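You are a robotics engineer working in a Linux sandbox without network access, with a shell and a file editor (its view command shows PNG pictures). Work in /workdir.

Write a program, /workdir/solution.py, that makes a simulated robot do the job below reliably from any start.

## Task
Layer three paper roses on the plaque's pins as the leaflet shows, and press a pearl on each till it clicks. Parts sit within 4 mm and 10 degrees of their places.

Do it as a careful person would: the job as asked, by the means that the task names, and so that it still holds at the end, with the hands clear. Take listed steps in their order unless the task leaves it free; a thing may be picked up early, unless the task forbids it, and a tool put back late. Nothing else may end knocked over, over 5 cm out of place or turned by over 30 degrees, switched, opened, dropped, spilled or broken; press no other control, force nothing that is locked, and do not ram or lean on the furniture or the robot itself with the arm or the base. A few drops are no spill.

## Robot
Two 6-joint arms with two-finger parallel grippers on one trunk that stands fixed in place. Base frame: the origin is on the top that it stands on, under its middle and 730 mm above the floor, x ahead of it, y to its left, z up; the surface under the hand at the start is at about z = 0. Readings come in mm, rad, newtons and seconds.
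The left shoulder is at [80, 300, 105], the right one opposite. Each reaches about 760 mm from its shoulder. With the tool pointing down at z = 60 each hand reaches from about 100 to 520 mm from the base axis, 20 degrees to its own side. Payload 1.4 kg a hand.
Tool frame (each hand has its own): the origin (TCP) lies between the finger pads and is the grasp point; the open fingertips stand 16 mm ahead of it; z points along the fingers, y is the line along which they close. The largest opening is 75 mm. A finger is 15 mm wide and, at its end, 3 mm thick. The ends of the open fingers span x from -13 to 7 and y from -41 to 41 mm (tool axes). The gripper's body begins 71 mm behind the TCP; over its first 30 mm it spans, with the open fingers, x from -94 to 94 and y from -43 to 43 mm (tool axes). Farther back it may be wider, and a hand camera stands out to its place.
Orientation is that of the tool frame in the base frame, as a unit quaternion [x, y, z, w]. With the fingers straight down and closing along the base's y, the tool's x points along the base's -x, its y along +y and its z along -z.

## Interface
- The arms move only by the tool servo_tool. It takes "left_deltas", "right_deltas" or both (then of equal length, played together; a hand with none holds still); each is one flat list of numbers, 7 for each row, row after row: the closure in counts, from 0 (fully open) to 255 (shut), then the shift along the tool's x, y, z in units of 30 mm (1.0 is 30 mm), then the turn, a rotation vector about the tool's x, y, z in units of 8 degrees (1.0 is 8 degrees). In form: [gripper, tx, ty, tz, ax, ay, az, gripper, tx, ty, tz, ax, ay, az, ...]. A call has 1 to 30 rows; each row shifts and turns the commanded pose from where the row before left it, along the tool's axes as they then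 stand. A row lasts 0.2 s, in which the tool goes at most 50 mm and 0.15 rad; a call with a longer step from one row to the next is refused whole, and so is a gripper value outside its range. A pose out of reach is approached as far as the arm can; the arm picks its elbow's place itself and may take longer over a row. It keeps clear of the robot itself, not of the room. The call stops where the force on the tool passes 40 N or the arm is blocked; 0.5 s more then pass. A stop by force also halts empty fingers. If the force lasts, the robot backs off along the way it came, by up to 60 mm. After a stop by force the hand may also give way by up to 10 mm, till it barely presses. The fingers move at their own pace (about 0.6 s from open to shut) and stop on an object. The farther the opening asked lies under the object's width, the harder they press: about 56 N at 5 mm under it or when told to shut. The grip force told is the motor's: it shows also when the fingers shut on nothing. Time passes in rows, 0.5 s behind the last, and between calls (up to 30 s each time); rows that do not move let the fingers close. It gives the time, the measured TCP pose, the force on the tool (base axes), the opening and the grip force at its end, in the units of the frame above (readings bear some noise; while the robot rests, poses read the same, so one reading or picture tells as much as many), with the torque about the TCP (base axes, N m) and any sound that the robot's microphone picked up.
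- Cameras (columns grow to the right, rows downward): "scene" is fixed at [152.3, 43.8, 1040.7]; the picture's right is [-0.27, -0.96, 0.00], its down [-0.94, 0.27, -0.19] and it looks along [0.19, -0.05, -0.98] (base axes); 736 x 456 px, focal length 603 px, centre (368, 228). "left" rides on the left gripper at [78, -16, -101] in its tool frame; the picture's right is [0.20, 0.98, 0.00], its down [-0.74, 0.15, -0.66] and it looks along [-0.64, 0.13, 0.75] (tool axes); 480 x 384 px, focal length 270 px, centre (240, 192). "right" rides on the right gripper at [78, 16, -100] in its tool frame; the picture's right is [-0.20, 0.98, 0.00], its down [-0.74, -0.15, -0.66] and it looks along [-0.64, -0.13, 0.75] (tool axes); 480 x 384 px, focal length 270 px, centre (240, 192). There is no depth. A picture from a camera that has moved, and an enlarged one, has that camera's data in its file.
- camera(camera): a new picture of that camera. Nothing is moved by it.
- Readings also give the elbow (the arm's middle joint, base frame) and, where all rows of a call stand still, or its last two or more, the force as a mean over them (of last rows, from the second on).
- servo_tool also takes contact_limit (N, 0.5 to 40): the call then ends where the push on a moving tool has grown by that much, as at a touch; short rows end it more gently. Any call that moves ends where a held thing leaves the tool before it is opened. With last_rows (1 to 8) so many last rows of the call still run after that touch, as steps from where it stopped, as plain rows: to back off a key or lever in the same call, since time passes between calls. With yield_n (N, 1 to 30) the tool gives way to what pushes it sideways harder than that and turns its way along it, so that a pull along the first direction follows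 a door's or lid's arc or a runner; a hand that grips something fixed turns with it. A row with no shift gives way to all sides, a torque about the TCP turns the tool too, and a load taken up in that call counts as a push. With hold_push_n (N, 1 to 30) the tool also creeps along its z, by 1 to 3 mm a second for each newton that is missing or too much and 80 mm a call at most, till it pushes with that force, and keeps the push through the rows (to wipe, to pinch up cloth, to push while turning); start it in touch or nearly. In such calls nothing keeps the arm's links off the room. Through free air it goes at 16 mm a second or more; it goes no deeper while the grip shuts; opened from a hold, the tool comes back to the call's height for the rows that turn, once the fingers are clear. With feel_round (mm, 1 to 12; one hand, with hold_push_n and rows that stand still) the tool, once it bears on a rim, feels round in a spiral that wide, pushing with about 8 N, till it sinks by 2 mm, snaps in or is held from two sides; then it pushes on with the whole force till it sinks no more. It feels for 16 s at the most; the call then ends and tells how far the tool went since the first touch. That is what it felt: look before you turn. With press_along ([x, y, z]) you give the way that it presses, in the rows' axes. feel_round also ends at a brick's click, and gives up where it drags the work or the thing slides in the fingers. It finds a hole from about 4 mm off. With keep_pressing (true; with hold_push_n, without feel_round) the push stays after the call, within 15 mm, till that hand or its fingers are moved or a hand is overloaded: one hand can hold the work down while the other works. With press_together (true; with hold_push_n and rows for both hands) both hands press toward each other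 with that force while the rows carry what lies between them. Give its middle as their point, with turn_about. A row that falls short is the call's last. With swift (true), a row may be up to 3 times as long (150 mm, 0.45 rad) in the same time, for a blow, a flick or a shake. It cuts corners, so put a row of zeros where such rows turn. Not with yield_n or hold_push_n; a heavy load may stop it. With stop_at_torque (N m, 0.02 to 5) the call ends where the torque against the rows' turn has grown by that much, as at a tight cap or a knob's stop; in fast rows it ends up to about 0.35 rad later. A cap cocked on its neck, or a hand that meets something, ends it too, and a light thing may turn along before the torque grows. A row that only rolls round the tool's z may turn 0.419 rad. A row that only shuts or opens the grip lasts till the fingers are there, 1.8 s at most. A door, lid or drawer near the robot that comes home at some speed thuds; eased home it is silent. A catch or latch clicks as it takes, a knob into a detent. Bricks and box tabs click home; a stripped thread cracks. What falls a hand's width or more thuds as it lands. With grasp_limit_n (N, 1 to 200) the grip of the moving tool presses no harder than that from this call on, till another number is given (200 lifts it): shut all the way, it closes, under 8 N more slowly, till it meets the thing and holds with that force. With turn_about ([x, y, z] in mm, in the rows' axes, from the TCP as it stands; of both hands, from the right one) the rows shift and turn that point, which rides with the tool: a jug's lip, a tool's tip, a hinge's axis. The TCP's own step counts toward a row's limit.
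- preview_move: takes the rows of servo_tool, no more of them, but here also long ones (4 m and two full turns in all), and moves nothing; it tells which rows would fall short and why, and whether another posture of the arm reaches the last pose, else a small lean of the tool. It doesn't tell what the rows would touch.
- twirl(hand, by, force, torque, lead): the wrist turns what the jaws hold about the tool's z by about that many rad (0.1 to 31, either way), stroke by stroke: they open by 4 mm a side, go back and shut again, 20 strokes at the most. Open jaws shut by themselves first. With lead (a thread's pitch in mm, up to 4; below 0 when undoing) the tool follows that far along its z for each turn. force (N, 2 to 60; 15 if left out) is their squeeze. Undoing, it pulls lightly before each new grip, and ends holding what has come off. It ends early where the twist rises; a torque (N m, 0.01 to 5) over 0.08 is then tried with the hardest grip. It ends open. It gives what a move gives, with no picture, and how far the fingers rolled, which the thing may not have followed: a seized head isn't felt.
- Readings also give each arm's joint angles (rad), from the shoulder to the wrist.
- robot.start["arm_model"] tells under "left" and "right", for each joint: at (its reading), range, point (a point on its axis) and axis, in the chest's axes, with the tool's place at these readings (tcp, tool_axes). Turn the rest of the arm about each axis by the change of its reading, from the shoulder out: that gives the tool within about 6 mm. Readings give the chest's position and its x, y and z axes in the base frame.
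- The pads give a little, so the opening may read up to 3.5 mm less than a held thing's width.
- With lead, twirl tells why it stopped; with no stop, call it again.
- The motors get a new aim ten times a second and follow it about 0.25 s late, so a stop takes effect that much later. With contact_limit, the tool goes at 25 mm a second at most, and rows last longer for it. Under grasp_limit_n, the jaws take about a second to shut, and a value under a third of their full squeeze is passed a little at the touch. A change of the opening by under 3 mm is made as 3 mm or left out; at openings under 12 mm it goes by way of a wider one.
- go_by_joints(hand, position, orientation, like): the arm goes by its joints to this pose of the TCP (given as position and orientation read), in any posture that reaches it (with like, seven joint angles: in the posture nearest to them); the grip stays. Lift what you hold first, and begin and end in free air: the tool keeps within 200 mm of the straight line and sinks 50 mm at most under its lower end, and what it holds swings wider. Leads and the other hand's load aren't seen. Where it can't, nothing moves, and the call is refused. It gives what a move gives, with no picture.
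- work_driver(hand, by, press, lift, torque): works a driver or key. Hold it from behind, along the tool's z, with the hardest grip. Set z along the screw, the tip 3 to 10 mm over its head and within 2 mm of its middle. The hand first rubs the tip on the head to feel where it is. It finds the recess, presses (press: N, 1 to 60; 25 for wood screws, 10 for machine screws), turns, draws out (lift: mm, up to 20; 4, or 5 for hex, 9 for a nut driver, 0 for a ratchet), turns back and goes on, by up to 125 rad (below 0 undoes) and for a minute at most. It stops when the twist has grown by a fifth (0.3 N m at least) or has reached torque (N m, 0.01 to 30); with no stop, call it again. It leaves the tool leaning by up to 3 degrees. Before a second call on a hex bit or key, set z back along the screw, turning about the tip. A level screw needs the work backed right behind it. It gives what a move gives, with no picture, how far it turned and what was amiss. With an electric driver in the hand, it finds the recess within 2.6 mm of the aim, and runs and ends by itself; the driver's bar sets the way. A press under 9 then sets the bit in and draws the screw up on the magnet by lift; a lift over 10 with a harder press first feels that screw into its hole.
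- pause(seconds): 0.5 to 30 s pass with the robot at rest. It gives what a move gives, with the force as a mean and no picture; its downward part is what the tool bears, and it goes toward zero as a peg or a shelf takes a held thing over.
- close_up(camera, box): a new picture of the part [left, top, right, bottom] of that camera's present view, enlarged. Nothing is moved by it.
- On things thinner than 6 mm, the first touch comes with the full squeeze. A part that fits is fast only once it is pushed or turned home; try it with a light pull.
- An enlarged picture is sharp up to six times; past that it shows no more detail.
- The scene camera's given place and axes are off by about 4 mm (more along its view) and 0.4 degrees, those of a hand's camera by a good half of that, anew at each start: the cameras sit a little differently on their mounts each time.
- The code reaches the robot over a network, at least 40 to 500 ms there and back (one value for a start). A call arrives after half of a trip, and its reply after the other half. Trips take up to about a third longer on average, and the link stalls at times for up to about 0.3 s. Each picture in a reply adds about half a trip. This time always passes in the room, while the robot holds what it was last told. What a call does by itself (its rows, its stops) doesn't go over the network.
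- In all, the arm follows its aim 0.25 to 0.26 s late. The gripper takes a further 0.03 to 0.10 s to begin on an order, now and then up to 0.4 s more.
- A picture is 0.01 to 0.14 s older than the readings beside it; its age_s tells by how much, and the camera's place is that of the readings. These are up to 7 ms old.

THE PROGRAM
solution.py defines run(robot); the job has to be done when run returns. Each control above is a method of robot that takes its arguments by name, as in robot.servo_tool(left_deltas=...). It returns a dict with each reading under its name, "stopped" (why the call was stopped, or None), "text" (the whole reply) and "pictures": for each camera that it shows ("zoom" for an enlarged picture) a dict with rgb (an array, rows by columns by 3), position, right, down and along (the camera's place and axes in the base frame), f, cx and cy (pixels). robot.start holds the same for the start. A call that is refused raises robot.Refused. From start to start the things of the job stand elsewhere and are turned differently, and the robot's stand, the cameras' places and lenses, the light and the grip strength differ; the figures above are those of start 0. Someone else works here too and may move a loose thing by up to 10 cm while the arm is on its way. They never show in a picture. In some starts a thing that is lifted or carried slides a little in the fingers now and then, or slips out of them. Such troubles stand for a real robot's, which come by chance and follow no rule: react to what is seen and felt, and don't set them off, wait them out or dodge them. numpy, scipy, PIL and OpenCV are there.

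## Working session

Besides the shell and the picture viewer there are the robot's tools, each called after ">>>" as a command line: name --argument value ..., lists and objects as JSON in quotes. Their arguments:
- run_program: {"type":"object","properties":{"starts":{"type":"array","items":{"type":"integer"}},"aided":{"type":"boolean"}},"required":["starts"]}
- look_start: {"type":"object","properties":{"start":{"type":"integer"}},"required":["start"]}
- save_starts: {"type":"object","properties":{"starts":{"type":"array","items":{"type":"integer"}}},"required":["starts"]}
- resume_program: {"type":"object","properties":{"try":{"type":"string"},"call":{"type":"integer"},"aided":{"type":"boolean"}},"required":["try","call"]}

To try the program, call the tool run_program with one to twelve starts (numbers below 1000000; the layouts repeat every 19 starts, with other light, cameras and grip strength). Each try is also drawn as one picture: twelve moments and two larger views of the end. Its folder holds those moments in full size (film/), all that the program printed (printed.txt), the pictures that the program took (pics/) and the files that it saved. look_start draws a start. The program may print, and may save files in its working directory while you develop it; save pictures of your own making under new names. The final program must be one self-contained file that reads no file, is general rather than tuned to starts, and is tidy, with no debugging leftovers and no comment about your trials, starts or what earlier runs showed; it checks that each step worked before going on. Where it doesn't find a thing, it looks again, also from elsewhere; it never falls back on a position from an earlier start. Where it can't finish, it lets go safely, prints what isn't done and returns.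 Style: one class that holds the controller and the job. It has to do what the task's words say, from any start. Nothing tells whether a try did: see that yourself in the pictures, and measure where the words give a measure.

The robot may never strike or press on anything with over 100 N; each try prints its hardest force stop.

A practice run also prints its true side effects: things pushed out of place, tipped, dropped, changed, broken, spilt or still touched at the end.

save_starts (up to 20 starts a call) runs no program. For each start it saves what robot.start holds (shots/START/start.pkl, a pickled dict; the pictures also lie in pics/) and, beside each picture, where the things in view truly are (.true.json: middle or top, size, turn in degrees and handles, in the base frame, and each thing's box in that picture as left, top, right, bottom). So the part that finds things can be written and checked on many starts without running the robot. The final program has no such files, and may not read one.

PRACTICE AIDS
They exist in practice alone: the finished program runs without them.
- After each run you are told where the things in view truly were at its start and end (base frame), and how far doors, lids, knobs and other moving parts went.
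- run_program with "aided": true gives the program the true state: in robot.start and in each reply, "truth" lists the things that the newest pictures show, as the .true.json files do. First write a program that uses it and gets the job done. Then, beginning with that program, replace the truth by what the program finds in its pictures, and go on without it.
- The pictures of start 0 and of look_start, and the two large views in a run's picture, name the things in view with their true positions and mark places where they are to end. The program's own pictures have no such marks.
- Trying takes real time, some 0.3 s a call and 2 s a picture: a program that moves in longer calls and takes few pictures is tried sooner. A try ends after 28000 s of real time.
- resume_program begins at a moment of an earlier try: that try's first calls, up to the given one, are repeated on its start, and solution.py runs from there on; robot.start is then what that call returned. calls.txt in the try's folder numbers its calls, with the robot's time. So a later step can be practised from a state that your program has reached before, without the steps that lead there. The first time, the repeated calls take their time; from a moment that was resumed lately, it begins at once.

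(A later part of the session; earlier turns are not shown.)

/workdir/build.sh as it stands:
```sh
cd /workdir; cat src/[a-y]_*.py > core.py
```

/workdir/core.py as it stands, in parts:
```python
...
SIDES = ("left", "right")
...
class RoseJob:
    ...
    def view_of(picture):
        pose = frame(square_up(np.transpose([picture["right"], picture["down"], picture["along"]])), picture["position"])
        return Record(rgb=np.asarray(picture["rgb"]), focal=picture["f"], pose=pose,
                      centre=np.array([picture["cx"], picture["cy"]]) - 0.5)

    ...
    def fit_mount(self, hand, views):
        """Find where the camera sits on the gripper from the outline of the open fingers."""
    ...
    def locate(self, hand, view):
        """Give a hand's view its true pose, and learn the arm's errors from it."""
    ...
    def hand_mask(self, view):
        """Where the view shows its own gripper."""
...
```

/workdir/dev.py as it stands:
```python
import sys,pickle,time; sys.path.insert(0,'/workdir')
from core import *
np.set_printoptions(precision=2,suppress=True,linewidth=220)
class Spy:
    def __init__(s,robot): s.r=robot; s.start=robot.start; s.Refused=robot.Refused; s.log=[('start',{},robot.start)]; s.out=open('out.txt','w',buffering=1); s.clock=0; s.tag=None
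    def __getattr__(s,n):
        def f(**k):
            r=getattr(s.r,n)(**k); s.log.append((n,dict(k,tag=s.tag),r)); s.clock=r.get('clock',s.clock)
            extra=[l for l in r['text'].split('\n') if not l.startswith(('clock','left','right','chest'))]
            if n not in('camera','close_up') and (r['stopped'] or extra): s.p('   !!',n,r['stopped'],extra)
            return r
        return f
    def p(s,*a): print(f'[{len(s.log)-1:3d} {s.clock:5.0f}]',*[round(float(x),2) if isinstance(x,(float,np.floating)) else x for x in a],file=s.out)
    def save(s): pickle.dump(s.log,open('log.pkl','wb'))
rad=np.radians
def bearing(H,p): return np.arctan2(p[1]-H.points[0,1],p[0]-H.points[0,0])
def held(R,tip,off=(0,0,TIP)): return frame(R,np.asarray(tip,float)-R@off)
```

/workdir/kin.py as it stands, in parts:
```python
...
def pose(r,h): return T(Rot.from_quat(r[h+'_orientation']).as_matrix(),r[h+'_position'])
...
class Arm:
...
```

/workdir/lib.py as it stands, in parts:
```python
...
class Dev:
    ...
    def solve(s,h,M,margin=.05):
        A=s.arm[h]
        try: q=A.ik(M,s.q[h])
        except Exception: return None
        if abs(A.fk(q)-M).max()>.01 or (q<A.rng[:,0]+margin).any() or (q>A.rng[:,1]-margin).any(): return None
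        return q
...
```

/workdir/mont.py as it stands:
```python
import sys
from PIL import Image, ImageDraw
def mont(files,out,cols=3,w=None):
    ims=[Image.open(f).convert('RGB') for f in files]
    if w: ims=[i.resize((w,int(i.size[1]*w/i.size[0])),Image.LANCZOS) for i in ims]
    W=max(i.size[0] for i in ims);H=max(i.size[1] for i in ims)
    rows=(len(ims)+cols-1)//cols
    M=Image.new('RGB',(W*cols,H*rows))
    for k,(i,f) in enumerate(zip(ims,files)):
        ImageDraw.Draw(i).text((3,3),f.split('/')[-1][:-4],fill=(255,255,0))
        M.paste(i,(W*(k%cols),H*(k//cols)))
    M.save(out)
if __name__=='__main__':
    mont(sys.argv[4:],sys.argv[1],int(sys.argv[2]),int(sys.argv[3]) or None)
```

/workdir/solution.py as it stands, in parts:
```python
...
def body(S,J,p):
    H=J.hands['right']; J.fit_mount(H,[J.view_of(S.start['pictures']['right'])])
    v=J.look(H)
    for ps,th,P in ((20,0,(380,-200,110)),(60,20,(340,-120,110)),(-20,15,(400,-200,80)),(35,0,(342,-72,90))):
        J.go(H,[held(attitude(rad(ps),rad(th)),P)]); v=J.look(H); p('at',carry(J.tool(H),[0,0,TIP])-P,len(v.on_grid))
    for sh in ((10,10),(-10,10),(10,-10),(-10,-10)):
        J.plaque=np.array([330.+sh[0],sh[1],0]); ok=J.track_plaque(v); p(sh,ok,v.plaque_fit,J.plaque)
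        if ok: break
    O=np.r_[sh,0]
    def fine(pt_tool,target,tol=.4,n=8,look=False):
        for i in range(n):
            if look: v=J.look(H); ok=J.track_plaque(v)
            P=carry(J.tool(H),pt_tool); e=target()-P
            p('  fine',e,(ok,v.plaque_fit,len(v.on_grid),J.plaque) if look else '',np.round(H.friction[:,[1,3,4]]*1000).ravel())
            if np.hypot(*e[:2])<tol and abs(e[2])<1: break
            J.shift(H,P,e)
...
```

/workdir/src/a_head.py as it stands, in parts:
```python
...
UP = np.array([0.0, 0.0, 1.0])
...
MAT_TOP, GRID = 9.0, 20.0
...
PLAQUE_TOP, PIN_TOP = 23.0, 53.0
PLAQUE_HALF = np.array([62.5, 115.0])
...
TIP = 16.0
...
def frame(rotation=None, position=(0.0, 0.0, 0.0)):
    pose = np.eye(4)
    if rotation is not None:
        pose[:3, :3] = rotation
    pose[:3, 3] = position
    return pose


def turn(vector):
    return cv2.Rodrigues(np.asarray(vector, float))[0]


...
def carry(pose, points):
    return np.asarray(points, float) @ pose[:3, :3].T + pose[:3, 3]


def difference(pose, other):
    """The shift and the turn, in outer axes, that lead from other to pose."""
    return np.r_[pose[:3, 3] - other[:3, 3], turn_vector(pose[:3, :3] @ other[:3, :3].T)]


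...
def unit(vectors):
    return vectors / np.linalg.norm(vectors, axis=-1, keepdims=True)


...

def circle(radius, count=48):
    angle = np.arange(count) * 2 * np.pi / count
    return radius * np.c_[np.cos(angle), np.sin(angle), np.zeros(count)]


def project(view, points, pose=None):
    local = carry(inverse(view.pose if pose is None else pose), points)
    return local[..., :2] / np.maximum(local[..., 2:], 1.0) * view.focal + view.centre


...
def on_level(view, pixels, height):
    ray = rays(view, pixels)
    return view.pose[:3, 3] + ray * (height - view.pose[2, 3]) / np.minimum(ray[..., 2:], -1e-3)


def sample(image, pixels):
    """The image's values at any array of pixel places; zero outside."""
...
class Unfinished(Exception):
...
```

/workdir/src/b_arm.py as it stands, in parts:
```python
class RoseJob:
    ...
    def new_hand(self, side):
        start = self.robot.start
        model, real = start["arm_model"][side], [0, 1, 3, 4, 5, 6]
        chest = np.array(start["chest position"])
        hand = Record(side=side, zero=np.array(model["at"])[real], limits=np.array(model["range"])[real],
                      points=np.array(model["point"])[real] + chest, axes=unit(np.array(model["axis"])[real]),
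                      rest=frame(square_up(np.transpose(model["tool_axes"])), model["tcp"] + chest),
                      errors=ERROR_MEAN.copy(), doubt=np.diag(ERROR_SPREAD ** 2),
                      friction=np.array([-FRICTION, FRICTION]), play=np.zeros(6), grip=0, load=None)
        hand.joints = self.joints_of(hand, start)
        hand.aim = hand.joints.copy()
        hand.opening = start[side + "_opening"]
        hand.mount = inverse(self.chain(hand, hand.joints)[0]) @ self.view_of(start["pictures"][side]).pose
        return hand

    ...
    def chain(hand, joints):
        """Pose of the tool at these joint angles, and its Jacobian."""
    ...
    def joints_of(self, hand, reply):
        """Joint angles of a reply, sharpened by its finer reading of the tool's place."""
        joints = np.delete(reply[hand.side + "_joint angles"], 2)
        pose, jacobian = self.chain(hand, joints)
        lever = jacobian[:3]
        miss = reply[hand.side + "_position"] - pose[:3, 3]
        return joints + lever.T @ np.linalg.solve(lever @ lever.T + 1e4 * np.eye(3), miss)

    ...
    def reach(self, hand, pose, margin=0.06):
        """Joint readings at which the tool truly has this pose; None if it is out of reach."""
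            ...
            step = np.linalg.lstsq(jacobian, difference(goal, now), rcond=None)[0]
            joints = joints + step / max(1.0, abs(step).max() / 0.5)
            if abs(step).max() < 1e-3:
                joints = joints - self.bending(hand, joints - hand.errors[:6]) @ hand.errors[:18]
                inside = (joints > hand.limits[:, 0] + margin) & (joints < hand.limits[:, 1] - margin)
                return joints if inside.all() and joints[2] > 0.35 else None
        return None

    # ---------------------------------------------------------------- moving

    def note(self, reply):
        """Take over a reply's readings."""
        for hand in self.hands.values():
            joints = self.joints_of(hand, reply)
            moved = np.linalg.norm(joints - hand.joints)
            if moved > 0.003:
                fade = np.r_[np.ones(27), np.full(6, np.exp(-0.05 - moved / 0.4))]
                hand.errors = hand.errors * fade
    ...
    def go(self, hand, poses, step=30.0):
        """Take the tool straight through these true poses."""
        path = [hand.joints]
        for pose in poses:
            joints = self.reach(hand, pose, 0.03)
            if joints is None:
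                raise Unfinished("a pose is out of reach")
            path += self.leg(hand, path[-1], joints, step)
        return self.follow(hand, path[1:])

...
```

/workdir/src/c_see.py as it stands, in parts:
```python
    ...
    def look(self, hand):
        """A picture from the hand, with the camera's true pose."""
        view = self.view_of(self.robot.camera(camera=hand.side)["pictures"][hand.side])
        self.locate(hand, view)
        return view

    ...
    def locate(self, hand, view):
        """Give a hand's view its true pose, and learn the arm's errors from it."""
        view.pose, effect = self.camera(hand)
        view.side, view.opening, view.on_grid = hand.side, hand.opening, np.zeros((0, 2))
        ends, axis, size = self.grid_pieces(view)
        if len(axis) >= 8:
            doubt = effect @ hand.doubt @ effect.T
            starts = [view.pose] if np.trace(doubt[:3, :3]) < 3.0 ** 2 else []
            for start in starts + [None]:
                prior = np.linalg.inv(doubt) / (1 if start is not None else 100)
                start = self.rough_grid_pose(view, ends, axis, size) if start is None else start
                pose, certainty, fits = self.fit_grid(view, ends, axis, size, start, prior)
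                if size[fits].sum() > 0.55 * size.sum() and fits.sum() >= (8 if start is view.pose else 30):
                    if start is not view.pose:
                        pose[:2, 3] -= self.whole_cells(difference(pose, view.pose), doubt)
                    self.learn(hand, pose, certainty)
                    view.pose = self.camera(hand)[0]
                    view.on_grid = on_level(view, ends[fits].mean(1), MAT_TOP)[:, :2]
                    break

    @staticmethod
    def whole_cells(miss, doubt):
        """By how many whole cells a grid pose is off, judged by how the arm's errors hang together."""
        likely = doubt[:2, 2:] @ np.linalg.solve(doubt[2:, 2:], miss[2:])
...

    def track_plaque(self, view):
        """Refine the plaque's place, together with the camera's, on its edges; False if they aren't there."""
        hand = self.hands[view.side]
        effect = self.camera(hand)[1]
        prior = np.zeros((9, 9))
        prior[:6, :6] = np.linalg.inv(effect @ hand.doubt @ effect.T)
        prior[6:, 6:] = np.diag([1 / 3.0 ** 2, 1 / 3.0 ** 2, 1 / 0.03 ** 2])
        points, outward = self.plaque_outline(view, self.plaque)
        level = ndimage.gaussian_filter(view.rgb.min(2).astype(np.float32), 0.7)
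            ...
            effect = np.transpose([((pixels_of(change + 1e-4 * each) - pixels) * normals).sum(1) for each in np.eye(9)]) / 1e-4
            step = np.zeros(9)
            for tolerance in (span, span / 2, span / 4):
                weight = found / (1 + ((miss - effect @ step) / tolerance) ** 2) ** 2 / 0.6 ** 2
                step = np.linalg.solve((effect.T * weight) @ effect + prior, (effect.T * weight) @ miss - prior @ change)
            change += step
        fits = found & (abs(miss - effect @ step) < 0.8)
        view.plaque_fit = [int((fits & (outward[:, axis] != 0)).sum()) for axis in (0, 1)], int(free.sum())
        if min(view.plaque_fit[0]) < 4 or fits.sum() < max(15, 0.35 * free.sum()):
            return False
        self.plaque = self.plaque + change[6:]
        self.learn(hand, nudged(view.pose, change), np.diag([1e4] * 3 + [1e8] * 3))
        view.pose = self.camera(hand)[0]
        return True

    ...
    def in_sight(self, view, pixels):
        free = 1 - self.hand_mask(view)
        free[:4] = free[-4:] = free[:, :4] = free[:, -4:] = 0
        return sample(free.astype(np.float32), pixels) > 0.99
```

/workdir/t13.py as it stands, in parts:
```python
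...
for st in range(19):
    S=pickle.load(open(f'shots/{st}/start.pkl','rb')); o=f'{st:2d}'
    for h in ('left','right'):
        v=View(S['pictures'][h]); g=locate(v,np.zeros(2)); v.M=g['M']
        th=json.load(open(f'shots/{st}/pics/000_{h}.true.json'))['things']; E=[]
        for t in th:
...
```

```bash
cd /workdir; python - <<'E'
s=open('src/c_see.py').read()
s=s.replace("""                    view.on_grid = on_level(view, ends[fits].mean(1), MAT_TOP)[:, :2]
                    break
""","""                    view.on_grid = on_level(view, ends[fits].mean(1), MAT_TOP)[:, :2]
                    between = project(view, np.c_[view.on_grid + 5, np.full(fits.sum(), MAT_TOP)])
                    hand.mat_colour = np.median(sample(view.rgb, between), 0)
                    break
        view.mat_colour = hand.mat_colour
""")
s=s.replace("""    def track_plaque(self, view):""","""    def find_plaque(self, views):
        \"\"\"Rough place of the plaque: the white rectangle in the views, seen from above.\"\"\"
        cell, corner = 2.0, np.array([60.0, -400.0])
        places = np.dstack([*np.moveaxis(np.moveaxis(np.mgrid[:260, :400], 0, 2) * cell + corner, 2, 0),
                            np.full((260, 400), PLAQUE_TOP)])
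        vote = np.zeros(places.shape[:2], np.float32)
        for view in views:
            pixels = project(view, places)
            white = (sample(view.rgb, pixels) / view.mat_colour).min(2) > 1.4
            vote += (2 * white - 1) * self.in_sight(view, pixels)
        best = (0.0, None)
        for angle in np.radians(np.arange(-45, 46, 1.5)):
            local = abs(np.moveaxis(np.mgrid[-75:76, -75:76], 0, 2) * cell @ turn([0, 0, angle])[:2, :2]) - PLAQUE_HALF
            shape = np.where(local.max(2) < 0, 1.0, np.where(local.max(2) < 14, -2.0, 0.0)).astype(np.float32)
            score = cv2.filter2D(np.sign(vote), -1, shape, borderType=cv2.BORDER_CONSTANT)
            if score.max() > best[0]:
                best = score.max(), np.r_[np.array(np.unravel_index(score.argmax(), score.shape)) * cell + corner, angle]
        return best[1] if best[0] * cell ** 2 > 0.3 * 4 * PLAQUE_HALF.prod() else None

    def track_plaque(self, view):""")
s=s.replace("if min(view.plaque_fit[0]) < 4 or","if min(view.plaque_fit[0]) < 6 or")
open('src/c_see.py','w').write(s)
s=open('src/b_arm.py').read()
s=s.replace("grip=0, load=None)","grip=0, load=None,\n                      mat_colour=np.array([120.0, 100.0, 100.0]))")
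s=s.replace("""            joints = self.reach(hand, pose, 0.03)
            if joints is None:
                raise Unfinished("a pose is out of reach")
            path +=""","""            joints = self.reach_leaning(hand, pose)
            if joints is None:
                raise Unfinished("a pose is out of reach")
            path +=""")
s=s.replace("""    # ---------------------------------------------------------------- moving
""","""    def reach_leaning(self, hand, pose):
        \"\"\"Like reach, but the tool leans outward about its fingertips as far as it must.\"\"\"
        tips = carry(pose, [0, 0, TIP])
        axis = np.cross(unit(np.r_[tips[:2] - hand.points[0, :2], 0]), UP)
        for lean in np.radians([0, 1, 2, 4, 6, 9, 12, 16, 20, 25, 30, 36]):
            joints = self.reach(hand, pose_with(turn(axis * lean) @ pose[:3, :3], tips), 0.04)
            if joints is not None:
                return joints
        return None

    # ---------------------------------------------------------------- moving
""")
open('src/b_arm.py','w').write(s)
s=open('src/a_head.py').read()
s=s.replace("""def circle(""","""def pose_with(rotation, place, point=(0.0, 0.0, TIP)):
    \"\"\"Tool pose that brings a point of the tool, by default between the fingertips, to a place.\"\"\"
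    return frame(rotation, place - rotation @ point)


def circle(""")
open('src/a_head.py','w').write(s)
s=open('solution.py').read()
a=s.index("    for sh in ((10,10)"); b=s.index("    def fine(")
s=s[:a]+"    J.plaque=J.find_plaque(V); p(J.plaque); ok=J.track_plaque(v); p(ok,v.plaque_fit,J.plaque); O=np.r_[np.round((J.plaque[:2]-[330,0])/10)*10,0]\n"+s[b:]
s=s.replace("    v=J.look(H)\n    for ps","    V=[J.look(H)]\n    for ps").replace("v=J.look(H); p('at'","v=J.look(H); V.append(v); p('at'")
open('solution.py','w').write(s)
E
sh build.sh
```

```text
(no output)
```

>>> run_program --starts '[14]'

```text
start 14: the program ran to its end; ended at 145 s after 167 calls; force stops 0; side effects: none; picture: runs/011_start14/film.png
truly, at the start (base frame, mm): green leaf layer middle [475.0, 285.0, 16.0], turned 126.0 degrees; green leaf layer middle [267.0, -322.0, 16.0], turned 94.0 degrees; green leaf layer middle [455.0, -190.0, 16.0], turned 164.0 degrees; large pink petal layer middle [343.0, -278.0, 16.0], turned 102.0 degrees; large yellow petal layer middle [184.0, 257.0, 7.0], turned 113.0 degrees; large teal petal layer middle [477.0, 174.0, 16.0], turned 2.0 degrees; medium pink petal layer middle [347.0, 172.0, 16.0], turned 71.0 degrees; medium yellow petal layer middle [269.0, -215.0, 16.0], turned -74.0 degrees; medium teal petal layer middle [256.0, 269.0, 16.0], turned -113.0 degrees; small pink petal layer middle [502.0, -4.0, 16.0], turned 31.0 degrees; small yellow petal layer middle [526.0, -99.0, 16.0], turned 123.0 degrees; small teal petal layer middle [377.0, -220.0, 16.0], turned -142.0 degrees; pearl cap middle [551.0, 180.0, 7.0], turned -16.0 degrees; pearl cap middle [501.0, 123.0, 16.0], turned 88.0 degrees; pearl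 cap middle [519.0, -197.0, 16.0], turned 135.0 degrees; wooden heart middle [499.0, -460.0, 9.0], turned -75.0 degrees
truly, at the end (base frame, mm): green leaf layer middle [475.0, 285.0, 16.0], turned 126.0 degrees; green leaf layer middle [267.0, -322.0, 16.0], turned 94.0 degrees; green leaf layer middle [342.0, -73.0, 30.0], turned 171.0 degrees; large pink petal layer middle [342.0, -72.0, 36.0], turned 113.0 degrees; large yellow petal layer middle [184.0, 257.0, 7.0], turned 113.0 degrees; large teal petal layer middle [477.0, 174.0, 16.0], turned 2.0 degrees; medium pink petal layer middle [347.0, 172.0, 16.0], turned 71.0 degrees; medium yellow petal layer middle [375.0, -47.0, 33.0], turned 111.0 degrees; medium teal petal layer middle [256.0, 269.0, 16.0], turned -113.0 degrees; small pink petal layer middle [502.0, -4.0, 16.0], turned 31.0 degrees; small yellow petal layer middle [526.0, -99.0, 16.0], turned 123.0 degrees; small teal petal layer middle [343.0, -72.0, 41.0], turned -130.0 degrees; pearl cap middle [551.0, 180.0, 7.0], turned -16.0 degrees; pearl cap middle [498.0, 123.0, 16.0], turned 172.0 degrees; pearl cap middle [516.0, -199.0, 16.0], turned -142.0 degrees; wall plaque middle [330.0, 0.0, 31.0], turned -90.0 degrees
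```

```bash
cd /workdir; cat runs/011_start14/out.txt | cut -c1-190
```

```text
[  3     2] at [-0.1  -1.12 -2.14] 318
[  5     5] at [-0.28 -0.78 -0.68] 258
[  7    10] at [-0.75  2.28 -0.42] 235
[  9    13] at [ 1.19 -1.14  0.53] 230
[  9    13] [340. -10.   0.]
[  9    13] True ([53, 50], 164) [340.75  -9.73  -0.  ]
[  9    13] leaf
[ 13    18] hole [ 455.24 -189.87    9.  ] 3.87
[ 15    20]   fine [ 1.48 -0.93 -0.25]  [-22. -15. -13.  13.  13.  16.]
[ 16    21]   fine [-0.45 -0.21 -0.22]  [-22. -15. -13.  13.  13.  13.]
[ 17    25] closed 57.2 7.0
[ 19    25] hole in tool [ 1.39 -0.14 15.27] 3.39 [ 456.72 -190.86   13.5 ]
[ 20    29] opening 57.2
[ 22    29] hole shift px [-0.91 -0.01] 2.63 771.8
[ 23    29]   fine [-0.83  0.96  0.92] (True, ([34, 44], 116), 219, array([340.34,  -9.99,   0.  ])) [-30. -12.  -7.  13.  13.  13.]
[ 25    30]   fine [-0.78  0.88  0.72] (True, ([34, 48], 117), 189, array([340.45, -10.33,   0.  ])) [-33. -12. -14.  13.  13.  13.]
[ 27    32]   fine [ 0.42 -0.57  0.68] (True, ([36, 49], 121), 214, array([340.51,  -9.87,   0.  ])) [-33. -12.  -9.  13.  13.  13.]
[ 29    33]   fine [ 0.36 -0.55  0.65] (True, ([36, 49], 120), 221, array([340.48,  -9.84,   0.  ])) [-33. -12.  -9.  13.  13.  13.]
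[ 31    34]   fine [ 0.27 -0.58  0.57] (True, ([37, 47], 121), 221, array([340.39, -10.08,   0.  ])) [-33. -12.  -9.  13.  13.  16.]
[ 33    35]   fine [-0.31  0.08  0.56] (True, ([35, 49], 120), 225, array([340.48,  -9.89,   0.  ])) [-33. -12.  -9.  13.  13.  15.]
[ 34    36]   down [-0.19  0.61  1.1 ] [0.3, 0.5, 2.8]
[ 35    37]   down [-0.22 -0.21 -1.38] [-4.5, -3.0, -0.8]
[ 36    38]   down [ 0.39  0.5  -4.  ] [-4.8, -4.0, -0.7]
[ 37    39]   down [-0.03  0.55 -5.38] [-4.5, -3.6, 0.7]
[ 39    39] in:  [ 0.2  -0.19 -6.12] hole shift px [-1.02  0.38] 3.17 [340.48  -9.83   0.  ]
[ 45    43] plaque [340.13  -9.83  -0.01]
[ 45    43] large
[ 49    48] hole [ 342.9 -278.     9. ] 3.81
[ 51    50]   fine [-2.73 -0.6  -1.05]  [-21. -16.  -8.  14.  21.   5.]
[ 52    51]   fine [-0.21 -0.73 -0.2 ]  [-21. -16.  -8.  16.  20.   6.]
[ 53    54] closed 46.1 7.0
[ 55    54] hole in tool [-0.27 -0.31 15.71] 3.02 [ 343.56 -277.77   13.5 ]
[ 56    59] opening 46.1
[ 58    59] hole shift px [ 0.06 -0.84] 2.42 926.1
[ 59    59]   fine [ 1.66 -0.52 -4.25] (True, ([39, 58], 126), 222, array([340.37,  -9.98,  -0.  ])) [-21. -16.  -4.  21.  20.   6.]
[ 61    60]   fine [2.06 0.06 2.75] (True, ([38, 51], 121), 221, array([340.49,  -9.91,  -0.  ])) [-21. -18.  -4.  13.  20.  11.]
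[ 63    62]   fine [0.75 0.17 2.76] (True, ([36, 53], 118), 232, array([340.44,  -9.89,   0.  ])) [-27. -18.  -4.  13.  20.  15.]
[ 65    63]   fine [-1.37  0.04  1.62] (True, ([33, 51], 115), 215, array([340.47,  -9.88,  -0.  ])) [-30. -12.  -4.  13.  20.  10.]
[ 67    64]   fine [-1.61 -0.2  -0.54] (True, ([33, 53], 116), 221, array([340.49,  -9.91,  -0.  ])) [-29. -12.  -6.  13.  19.  10.]
[ 69    66]   fine [-0.69  0.52 -0.83] (True, ([34, 51], 117), 228, array([340.47,  -9.89,  -0.  ])) [-29. -12. -11.  13.  18.  10.]
[ 71    67]   fine [-0.24 -0.08 -0.74] (True, ([36, 53], 122), 221, array([340.49,  -9.88,  -0.  ])) [-29. -12. -12.  15.  18.  10.]
[ 72    68]   down [ 0.65 -0.25  2.56] [-3.9, -2.1, 0.4]
[ 73    69]   down [-0.16 -0.01  0.13] [-5.6, -2.3, -1.0]
[ 74    70]   down [ 0.22  0.15 -1.71] [-3.9, -1.7, 1.1]
[ 75    71]   down [-0.23 -0.28 -6.63] [-4.6, -3.5, 0.4]
[ 77    71] in:  [-0.83  0.01 -6.95] hole shift px [-0.73 -0.83] 2.82 [340.5   -9.87  -0.  ]
[ 83    74] plaque [339.99  -9.93  -0.01]
[ 83    74] medium
[ 87    80] hole [ 268.76 -215.1     9.  ] 4.37
[ 89    82]   fine [ 1.2  -0.79  0.44]  [-35. -18. -10.  14.  10.  14.]
[ 90    83]   fine [0.48 0.05 0.49]  [-35. -18. -10.  14.  10.  15.]
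[ 91    86] closed 34.7 7.7
[ 93    86] hole in tool [-1.   -0.08 14.8 ] 3.56 [ 270.29 -215.25   13.5 ]
[ 94    90] opening 34.7
[ 96    90] hole shift px [ 0.15 -0.65] 2.62 1137.4
[ 97    90]   fine [-1.38  2.02 -6.1 ] (True, ([36, 57], 128), 226, array([340.39, -10.05,  -0.  ])) [-35. -23.  -6.  16.  10.  15.]
[ 99    92]   fine [-1.96 -0.49 -1.37] (True, ([35, 54], 126), 237, array([340.49,  -9.97,  -0.  ])) [-35. -17.  -8.  21.  10.  15.]
[101    93]   fine [-0.8   0.06  1.85] (True, ([37, 54], 124), 207, array([340.47,  -9.88,  -0.  ])) [-35. -17. -13.  16.   9.  15.]
[103    95]   fine [-0.45 -0.82 -0.71] (True, ([38, 58], 127), 231, array([340.5 ,  -9.98,   0.  ])) [-29. -17.  -9.  16.  14.  15.]
[105    96]   fine [ 0.37 -0.09 -0.89] (True, ([40, 54], 128), 224, array([340.48,  -9.9 ,  -0.  ])) [-29. -17.  -9.  16.  12.  12.]
[107    97]   fine [ 0.02  0.44 -0.81] (True, ([39, 55], 128), 227, array([340.48,  -9.93,  -0.  ])) [-29. -13.  -9.  18.  12.  10.]
[109    98]   fine [0.14 0.57 0.79] (True, ([38, 55], 127), 220, array([340.48,  -9.94,  -0.  ])) [-29. -16.  -8.  15.  12.  10.]
[111   100]   fine [0.15 0.55 0.77] (True, ([38, 56], 127), 217, array([340.47,  -9.98,  -0.  ])) [-29. -16.  -8.  15.  12.  10.]
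[113   102]   down [0.26 0.59 0.8 ] [-2.6, -0.8, 2.5]
[114   103]   down [ 0.16  0.49 -1.48] [-5.5, -3.0, 2.0]
[115   104]   down [ 0.15  0.5  -1.58] [-5.1, -3.2, 2.5]
[116   105]   down [ 0.15  0.28 -1.72] [-7.8, -5.2, 2.6]
[118   105] in:  [ 0.25  0.75 -1.15] hole shift px [-0.75 -0.35] 2.39 [340.47  -9.91  -0.  ]
[124   109] plaque [340.42  -9.92  -0.  ]
[124   109] small
[128   113] hole [ 376.9  -220.03    9.  ] 3.38
[130   115]   fine [ 0.13  0.83 -1.11]  [-29. -17.  -8.  14.   7.   7.]
[131   116]   fine [-1.38  0.37 -0.6 ]  [-29. -15. -10.  15.   7.   7.]
[132   117]   fine [-1.34  0.58 -0.2 ]  [-29. -15. -11.  17.   7.   7.]
[133   118]   fine [-0.18  0.11 -0.02]  [-29. -15.  -8.  17.   8.   7.]
[134   122] closed 23.9 7.5
[136   122] hole in tool [ 0.13 -0.25 15.91] 2.72 [ 376.62 -219.1    13.5 ]
[137   126] opening 23.9
[139   126] hole shift px [-1.3 -0.5] 2.47 1461.0
[140   126]   fine [ 6.08  6.13 -9.81] (True, ([50, 62], 151), 265, array([340.76,  -9.96,  -0.  ])) [-29. -33.  -8.  27.   8.   8.]
[142   127]   fine [ 8.1   6.61 -6.03] (True, ([53, 62], 150), 248, array([340.67,  -9.96,  -0.  ])) [-29. -33.  -6.  39.   8.   8.]
[144   128]   fine [ 8.16  6.76 -5.09] (True, ([53, 58], 150), 252, array([340.67,  -9.92,  -0.  ])) [-29. -33.  -8.  45.   8.   8.]
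[146   130]   fine [10.77  8.51 -2.09] (True, ([56, 63], 148), 260, array([340.71,  -9.89,  -0.  ])) [-29. -33.  -8.  41.   8.   8.]
[148   131]   fine [-1.46 -0.98 -0.81] (True, ([36, 55], 133), 225, array([340.55,  -9.88,   0.  ])) [-25. -29.  -8.  41.   8.   8.]
[150   132]   fine [-1.93 -1.3   2.46] (True, ([35, 54], 130), 209, array([340.54,  -9.83,   0.  ])) [-25. -29.  -8.  33.  14.   8.]
[152   133]   fine [0.38 0.53 2.25] (True, ([37, 57], 134), 223, array([340.53,  -9.87,   0.  ])) [-21. -29.  -8.  33.  23.   8.]
[154   135]   fine [0.36 0.47 2.05] (True, ([37, 53], 133), 221, array([340.62,  -9.85,   0.  ])) [-28. -25.  -8.  33.  23.   8.]
[156   137]   down [-0.33 -0.93 -1.34] [-5.7, -3.8, 2.2]
[157   138]   down [-0.04  0.08 -1.54] [-5.8, -3.8, 3.9]
[158   139]   down [ 0.05 -0.13 -1.73] [-7.2, -5.2, 4.3]
[159   140]   down [-0.16 -0.65 -1.95] [-3.8, -2.1, 7.0]
[161   140] in:  [-0.24 -0.44 -1.35] hole shift px [ 1.4 11.2] 3.18 [340.54  -9.85   0.  ]
[167   144] plaque [340.57  -9.93   0.  ]
```

```bash
cd /workdir; P=runs/011_start14/pics; python mont.py tmp/a.png 5 380 $P/019_zoom.png $P/022_zoom.png $P/033_right.png $P/039_zoom.png $P/045_zoom.png $P/055_zoom.png $P/077_zoom.png $P/083_zoom.png $P/096_zoom.png $P/118_zoom.png $P/121_zoom.png $P/124_zoom.png $P/139_zoom.png $P/161_zoom.png $P/167_zoom.png
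```

```text
Traceback (most recent call last):
  File "/workdir/mont.py", line 14, in <module>
    mont(sys.argv[4:],sys.argv[1],int(sys.argv[2]),int(sys.argv[3]) or None)
    ~~~~^^^^^^^^^^^^^^^^^^^^^^^^^^^^^^^^^^^^^^^^^^^^^^^^^^^^^^^^^^^^^^^^^^^^
  File "/workdir/mont.py", line 4, in mont
    ims=[Image.open(f).convert('RGB') for f in files]
         ~~~~~~~~~~^^^
FileNotFoundError: [Errno 2] No such file or directory: 'runs/011_start14/pics/019_zoom.png'
```

View /workdir/tmp/a.png

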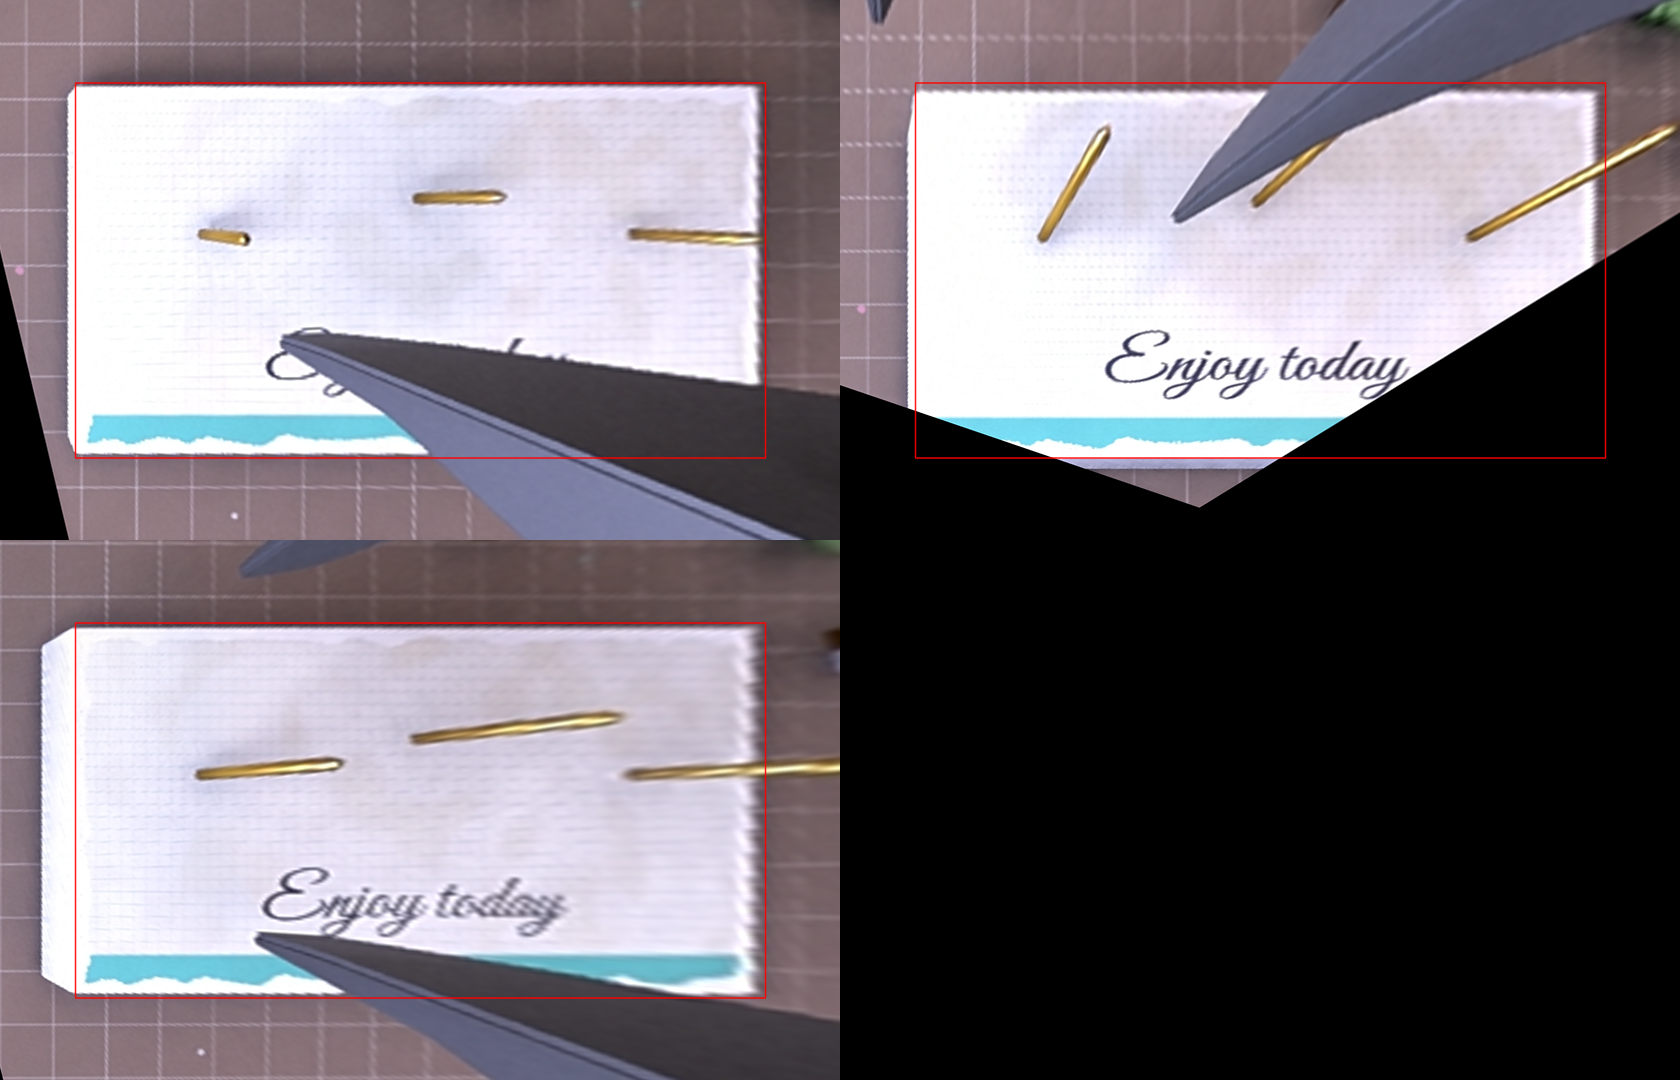

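```bash
cd /workdir; cat > lm.py <<'E'
import sys,pickle,numpy as np,cv2,glob
def tile(ims,cols,w,out='tmp/a.png'):
    ims=[cv2.resize(i,(w,int(w*.8)),interpolation=cv2.INTER_AREA if i.shape[1]>w else cv2.INTER_CUBIC) for i in ims]
    while len(ims)%cols: ims.append(0*ims[0])
    cv2.imwrite(out,np.vstack([np.hstack(ims[k:k+cols]) for k in range(0,len(ims),cols)])[...,::-1])
def load(run): return pickle.load(open(glob.glob(f'/workdir/runs/{run}*/log.pkl')[0],'rb'))
def lab(im,t): im=np.ascontiguousarray((255*(im/255)**.8).astype('u1')); cv2.putText(im,str(t),(4,18),0,.6,(255,255,0),2); return im
if __name__=='__main__':
    log=load(sys.argv[1])
    tile([lab(list(log[int(i)][2]['pictures'].values())[0]['rgb'],i) for i in sys.argv[4:]],int(sys.argv[2]),int(sys.argv[3]))
E
python lm.py 011 5 360 19 22 33 39 45 55 77 83 96 118 121 124 139 161 167
```

```text
(no output)
```

View /workdir/tmp/a.png

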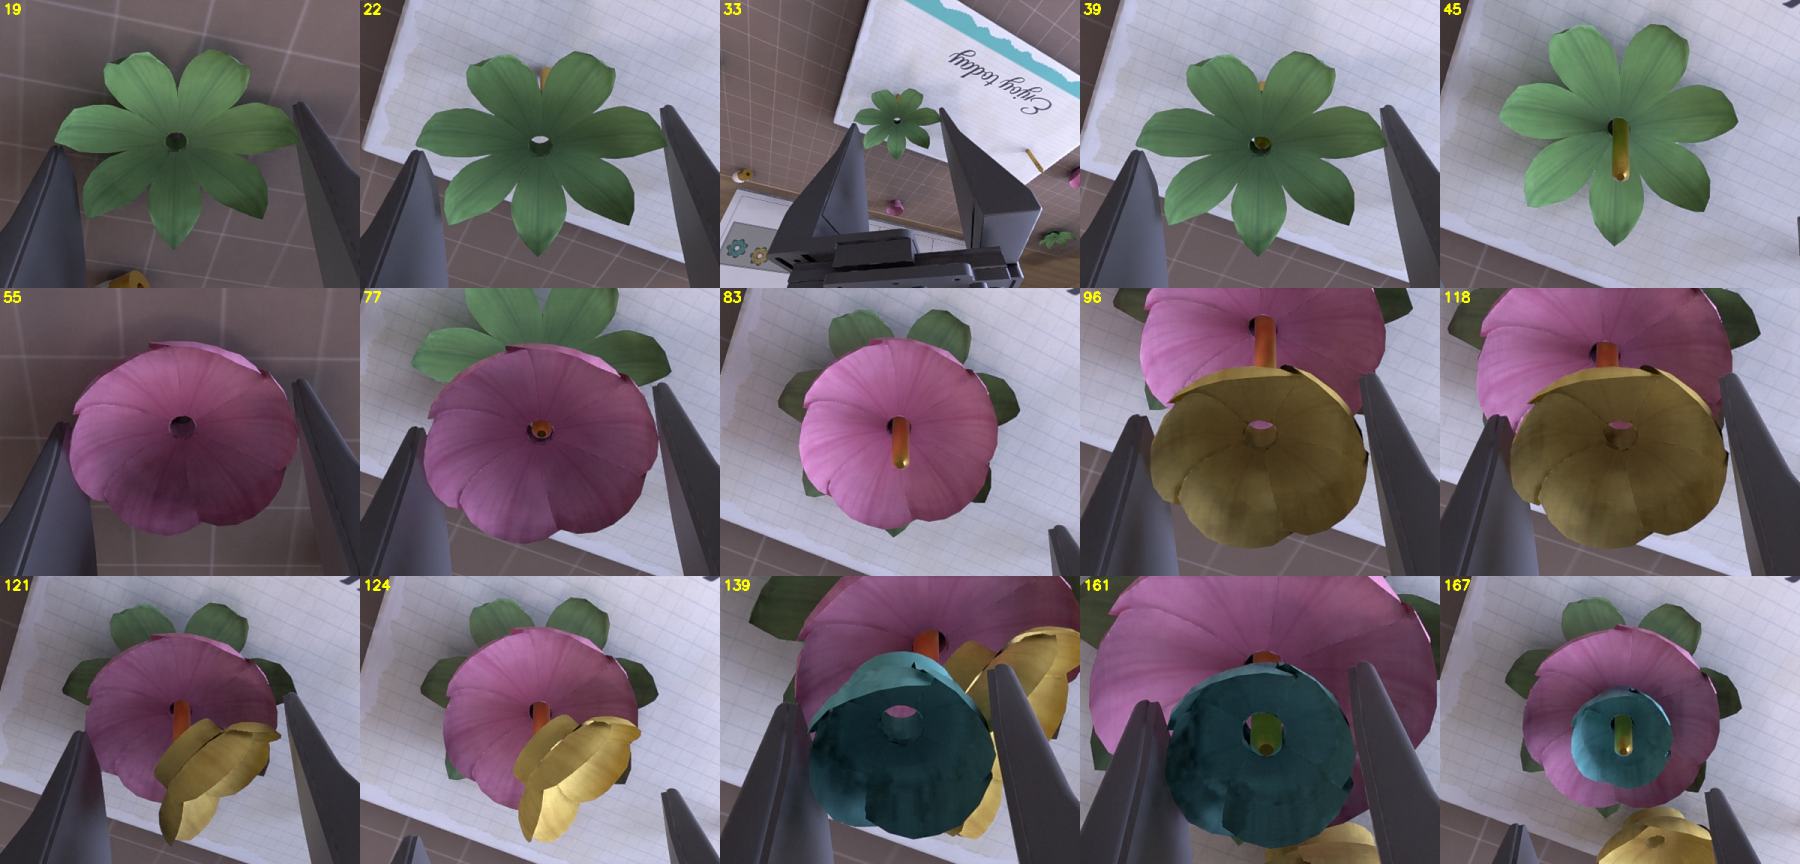

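```bash
cd /workdir; cat > t16.py <<'E'
from dev import *
from lm import load
import kin
log=load(sys.argv[1]); J=RoseJob(Record(start=log[0][2])); H=J.hands['right']; A=kin.Arm(log[0][2],'right')
C=J.chain(H,H.aim)[0]; aim=H.aim.copy(); q=H.joints
def ik(C,a):
    for _ in range(8):
        p,Jc=J.chain(H,a); a=a+np.linalg.solve(Jc,difference(C,p))
    return a
for i,(n,k,r) in enumerate(log):
    if n=='servo_tool' and 'right_deltas' in k:
        for row in np.reshape(k['right_deltas'],(-1,7)):
            C=C@frame(turn(row[4:]*rad(8)),row[1:4]*30); aim=ik(C,aim)
        q2=J.joints_of(H,r)
        if i<int(sys.argv[2]): print(f'{i:3d}',len(k['right_deltas'])//7,'lag',np.round((aim-q2)*1000).astype(int),'dq',np.round((q2-q)*1000).astype(int))
        q=q2
E
python t16.py 011 134
```

```text
  2 7 lag [  7  19 -18  12  15  14] dq [315 -11  11  36   5   7]
  4 9 lag [  8 -26  20 -20 -13 -16] dq [ 236 -341  424 -397 -163 -443]
  6 19 lag [ -6  15 -17  12  17  19] dq [-250  165  -86   19  308 1100]
  8 13 lag [  6  22 -17  13 -14 -16] dq [ 374  293 -453  362 -146 -559]
 10 1 lag [  6  22 -16  11 -12 -14] dq [-1  0 -1  2 -2 -2]
 11 13 lag [ -7  13  23 -17 -13 -16] dq [-410  264 -202  -55  -10 -225]
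 14 5 lag [ -7 -22  16 -15  16  14] dq [ -1  -7  89 -83   9   9]
 16 2 lag [ -2  -6   2 -15  13   1] dq [ 2  1 -2 -4 10 -2]
 17 8 lag [-3 -6  2 -6 10  1] dq [  1   0   1 -10   3   0]
 20 15 lag [  7 -30  14 -12  -7  13] dq [ 377 -228  200   47  -16  156]
 24 2 lag [  1 -33   0  -1 -14   0] dq [-1  0 -1  1 -1 -2]
 26 2 lag [  2 -11  -1   0  -9  -1] dq [ -3   1   0   0 -11   0]
 28 2 lag [  1 -10  -1   1  13  -1] dq [-1  0  0  0  4  0]
 30 2 lag [  0 -10   0  -1  16  -1] dq [ 0  0 -1  1  0  0]
 32 2 lag [ 0 -9 -2  1 15 -1] dq [ 0 -1  1 -1  5  0]
 34 2 lag [-1 21 -1  1 -8 -1] dq [ 1  1  0  0 -3  0]
 35 2 lag [ 0 19  1 -2 15 -1] dq [ 0 11 -2  2  3  0]
 36 2 lag [ -1  19   0 -11   4  -2] dq [ 1  8 -1 -4  0  0]
 37 2 lag [-1 24 -2  1  3 -1] dq [1 4 0 0 0 0]
 40 3 lag [-1 19 -1  0  3 -1] dq [0 5 0 1 0 0]
 43 4 lag [  7 -21 -28  21   6 -12] dq [  1 -50 -85  93  -3  -5]
 46 1 lag [  7 -21 -27  18   7 -12] dq [ 0  0 -1  3 -1  0]
 47 14 lag [ -8  22   6 -13   5 -20] dq [-568 -271  620 -326   12 -137]
 50 5 lag [ -2  14  19 -16   5  -4] dq [  2  30  42 -84   0   0]
 52 2 lag [-3 16 -5 20  6 -4] dq [ 2  4  1 10  1  0]
 53 8 lag [-4 15 -5 20  6 -4] dq [1 0 0 0 0 0]
 56 17 lag [  4  21  19 -16   1  10] dq [ 569  242 -569  310   -9  144]
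 60 2 lag [  0  13  -6 -18  11  -5] dq [-2 20  1 -3  3  0]
 62 2 lag [ -2 -27  -5 -18  15  -5] dq [ 0 -3  1 -5  2  0]
 64 2 lag [ -1 -30  -6 -12  10  -5] dq [-1 -5  1 -7  7  0]
 66 2 lag [  0 -29  -4  19  -6  -3] dq [-2 -6  0  5 -2 -2]
 68 2 lag [ -2  13  -3  18 -11  -5] dq [ 0  3 -2  7  0  0]
 70 2 lag [ -3  15  -5   6 -12  -7] dq [ 1  0  0 -3 -3  2]
 72 2 lag [-2 24 -4  3 -3 -5] dq [0 0 0 0 2 0]
 73 2 lag [ -1  23  -4   1 -10  -5] dq [-1  9 -1  2 -6  0]
 74 2 lag [-2 28 -6 -7  0 -5] dq [ 0  4  1 -7  0  0]
 75 2 lag [-3 22 -4  1 -2 -5] dq [ 1 15 -1  5  2  0]
 78 3 lag [-3 18 -3  0 -2 -5] dq [ 0  4 -1  1  0  0]
 81 4 lag [ -8 -35  -5  10 -11 -16] dq [  -5  -30 -122  108   -5   -9]
 84 1 lag [ -8 -34  -5  11 -11 -11] dq [ 0 -1  0  0  0 -5]
 85 14 lag [-15  14  24 -23 -10 -23] dq [-269 -497  899 -369   -6 -123]
 88 5 lag [ -6  14  18 -18  14 -16] dq [   1   17   73 -110    3  -10]
 90 2 lag [ -4 -10   5 -18  15  -5] dq [-1 -1  1 -3  5  2]
 91 8 lag [ -3  -9   5 -13  11  -5] dq [-1  0  0 -5  4  0]
 94 16 lag [  8  16  25 -23  -6  11] dq [ 274  461 -840  374   -7  146]
 98 2 lag [  1  21  10 -17  -8  -2] dq [ -4  13  -1 -10 -11   0]
100 2 lag [ -2  16  10   9 -13  -2] dq [ 0 10 -1  8  0  0]
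102 2 lag [ -1 -29   8  14  -9  -1] dq [ -2 -11   1  -1  -7  -1]
104 2 lag [-4 16  9 12 12 -3] dq [2 2 0 4 6 1]
106 2 lag [ -3  18  10 -13  10  -2] dq [ 0  1 -1 -5  3  0]
108 2 lag [ -3  15  11 -16  -8  -2] dq [ 0  5 -1  1 -3  0]
110 2 lag [ -2 -29   8 -16  -8  -2] dq [-1 -3  2 -1 -2  0]
112 2 lag [ -2 -31  10 -18 -10  -2] dq [0 0 0 0 0 0]
113 2 lag [ -3  21  11 -18  -8  -2] dq [ 0  2 -1 -3 -4  0]
114 2 lag [-3 23 10 -2  8 -2] dq [0 7 0 0 4 0]
115 2 lag [-3 32  9 -3  9 -2] dq [0 0 0 0 0 0]
116 2 lag [-3 39 11 -5 10 -2] dq [ 0  2 -2  2  1  0]
119 3 lag [-3 14 10 -5  9 -2] dq [ 0 25  1  0  0  0]
122 4 lag [  7 -30  -3   7  13 -14] dq [   6  -45 -102  108   10   -3]
125 1 lag [  7 -30  -2   5  13 -15] dq [ 0  0 -1  2  0  0]
126 12 lag [-11  14  20 -15   4 -20] dq [-410  -99  405 -279    9 -149]
129 4 lag [  4 -29  21 -17   7  -4] dq [  5  -4  54 -75  -2   0]
131 2 lag [ -2  15  10 -15 -10  -6] dq [-1  2 -2 -4 -2  2]
132 2 lag [ -1  17   8   7 -11  -2] dq [-2  1  0  4 -3 -2]
133 2 lag [-3 -7  7  8 -8 -4] dq [-1  1  1  3 -9  0]
```

```bash
cd /workdir; cat > t17.py <<'E'
from dev import *
import json
W=700; plot=np.full((W,2*W,3),255,np.uint8)
def dots(X,c,n=150):
    X=X.reshape(-1,3); X=X[np.random.permutation(len(X))[:n]]
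    a=np.log(X[:,0]/X[:,1]); b=np.log(X[:,2]/X[:,1]); l=np.log(X.mean(1))
    for x,y,z in zip(a,b,l):
        cv2.circle(plot,(int(350+x*220),int(250-y*220)),1,c,-1); cv2.circle(plot,(int(W+350+y*220),int(350-z*220)),1,c,-1)
cols={'green':(0,160,0),'pink':(255,60,200),'yellow':(230,200,0),'teal':(0,190,220),'pearl':(255,120,0),'heart':(255,0,0),'shirt':(0,0,255)}
for st in range(19):
    S=pickle.load(open(f'shots/{st}/start.pkl','rb')); J=RoseJob(Record(start=S))
    for h in SIDES:
        H=J.hands[h]; v=J.view_of(S['pictures'][h]); J.fit_mount(H,[v]); J.locate(H,v)
        N=(cv2.GaussianBlur(v.rgb.astype('f4'),(0,0),.7)+4)/(v.mat_colour+4); free=J.hand_mask(v)==0
        if h=='left': print(st,v.mat_colour,end='; ')
        m=free.copy()
        for t in json.load(open(f'shots/{st}/pics/000_{h}.true.json'))['things']:
            if 'box' not in t: continue
            b=t['box']; m[max(b[1]-3,0):b[3]+3,max(b[0]-3,0):b[2]+3]=0
            k=[c for c in cols if c in t['name']]
            if not k: continue
            k=k[-1]; c=((b[0]+b[2])//2,(b[1]+b[3])//2); r=int(min(b[2]-b[0],b[3]-b[1])*.3)
            mm=cv2.circle(np.zeros(m.shape,np.uint8),c,r,1,-1)>0
            dots(N[mm&free],cols[k],60)
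        dots(N[m],(130,130,130),200); dots(N[cv2.erode(1-free.astype('u1'),np.ones((15,15)))>0],(0,0,0),40)
for k in np.arange(-1.5,1.6,.5):
    cv2.putText(plot,str(k),(int(350+k*220),W-5),0,.4,(0,0,0)); cv2.putText(plot,str(k),(2,int(250-k*220)),0,.4,(0,0,0)); cv2.putText(plot,str(k),(W+int(350+k*220),W-5),0,.4,(0,0,0)); cv2.putText(plot,str(k),(W+2,int(350-k*220)),0,.4,(0,0,0))
cv2.imwrite('tmp/a.png',plot[...,::-1])
E
python t17.py
```

```text
0 [96. 87. 91.]; 1 [128. 113. 121.]; 2 [101.  83.  83.]; 3 [95. 82. 90.]; 4 [106.   91.5 100. ]; 5 [158. 135. 141.]; 6 [89. 81. 84.]; 7 [132. 120. 129.]; 8 [94. 80. 85.]; 9 [91. 81. 88.]; 10 [120. 100. 100.]; 11 [117.  93.  93.]; 12 [93. 76. 72.]; 13 [98.  79.5 79.5]; 14 [81. 68. 72.]; 15 [109.  93.  98.]; 16 [110.   94.5 102. ]; 17 [98. 84. 87.]; 18 [95. 82. 84.]; 
```

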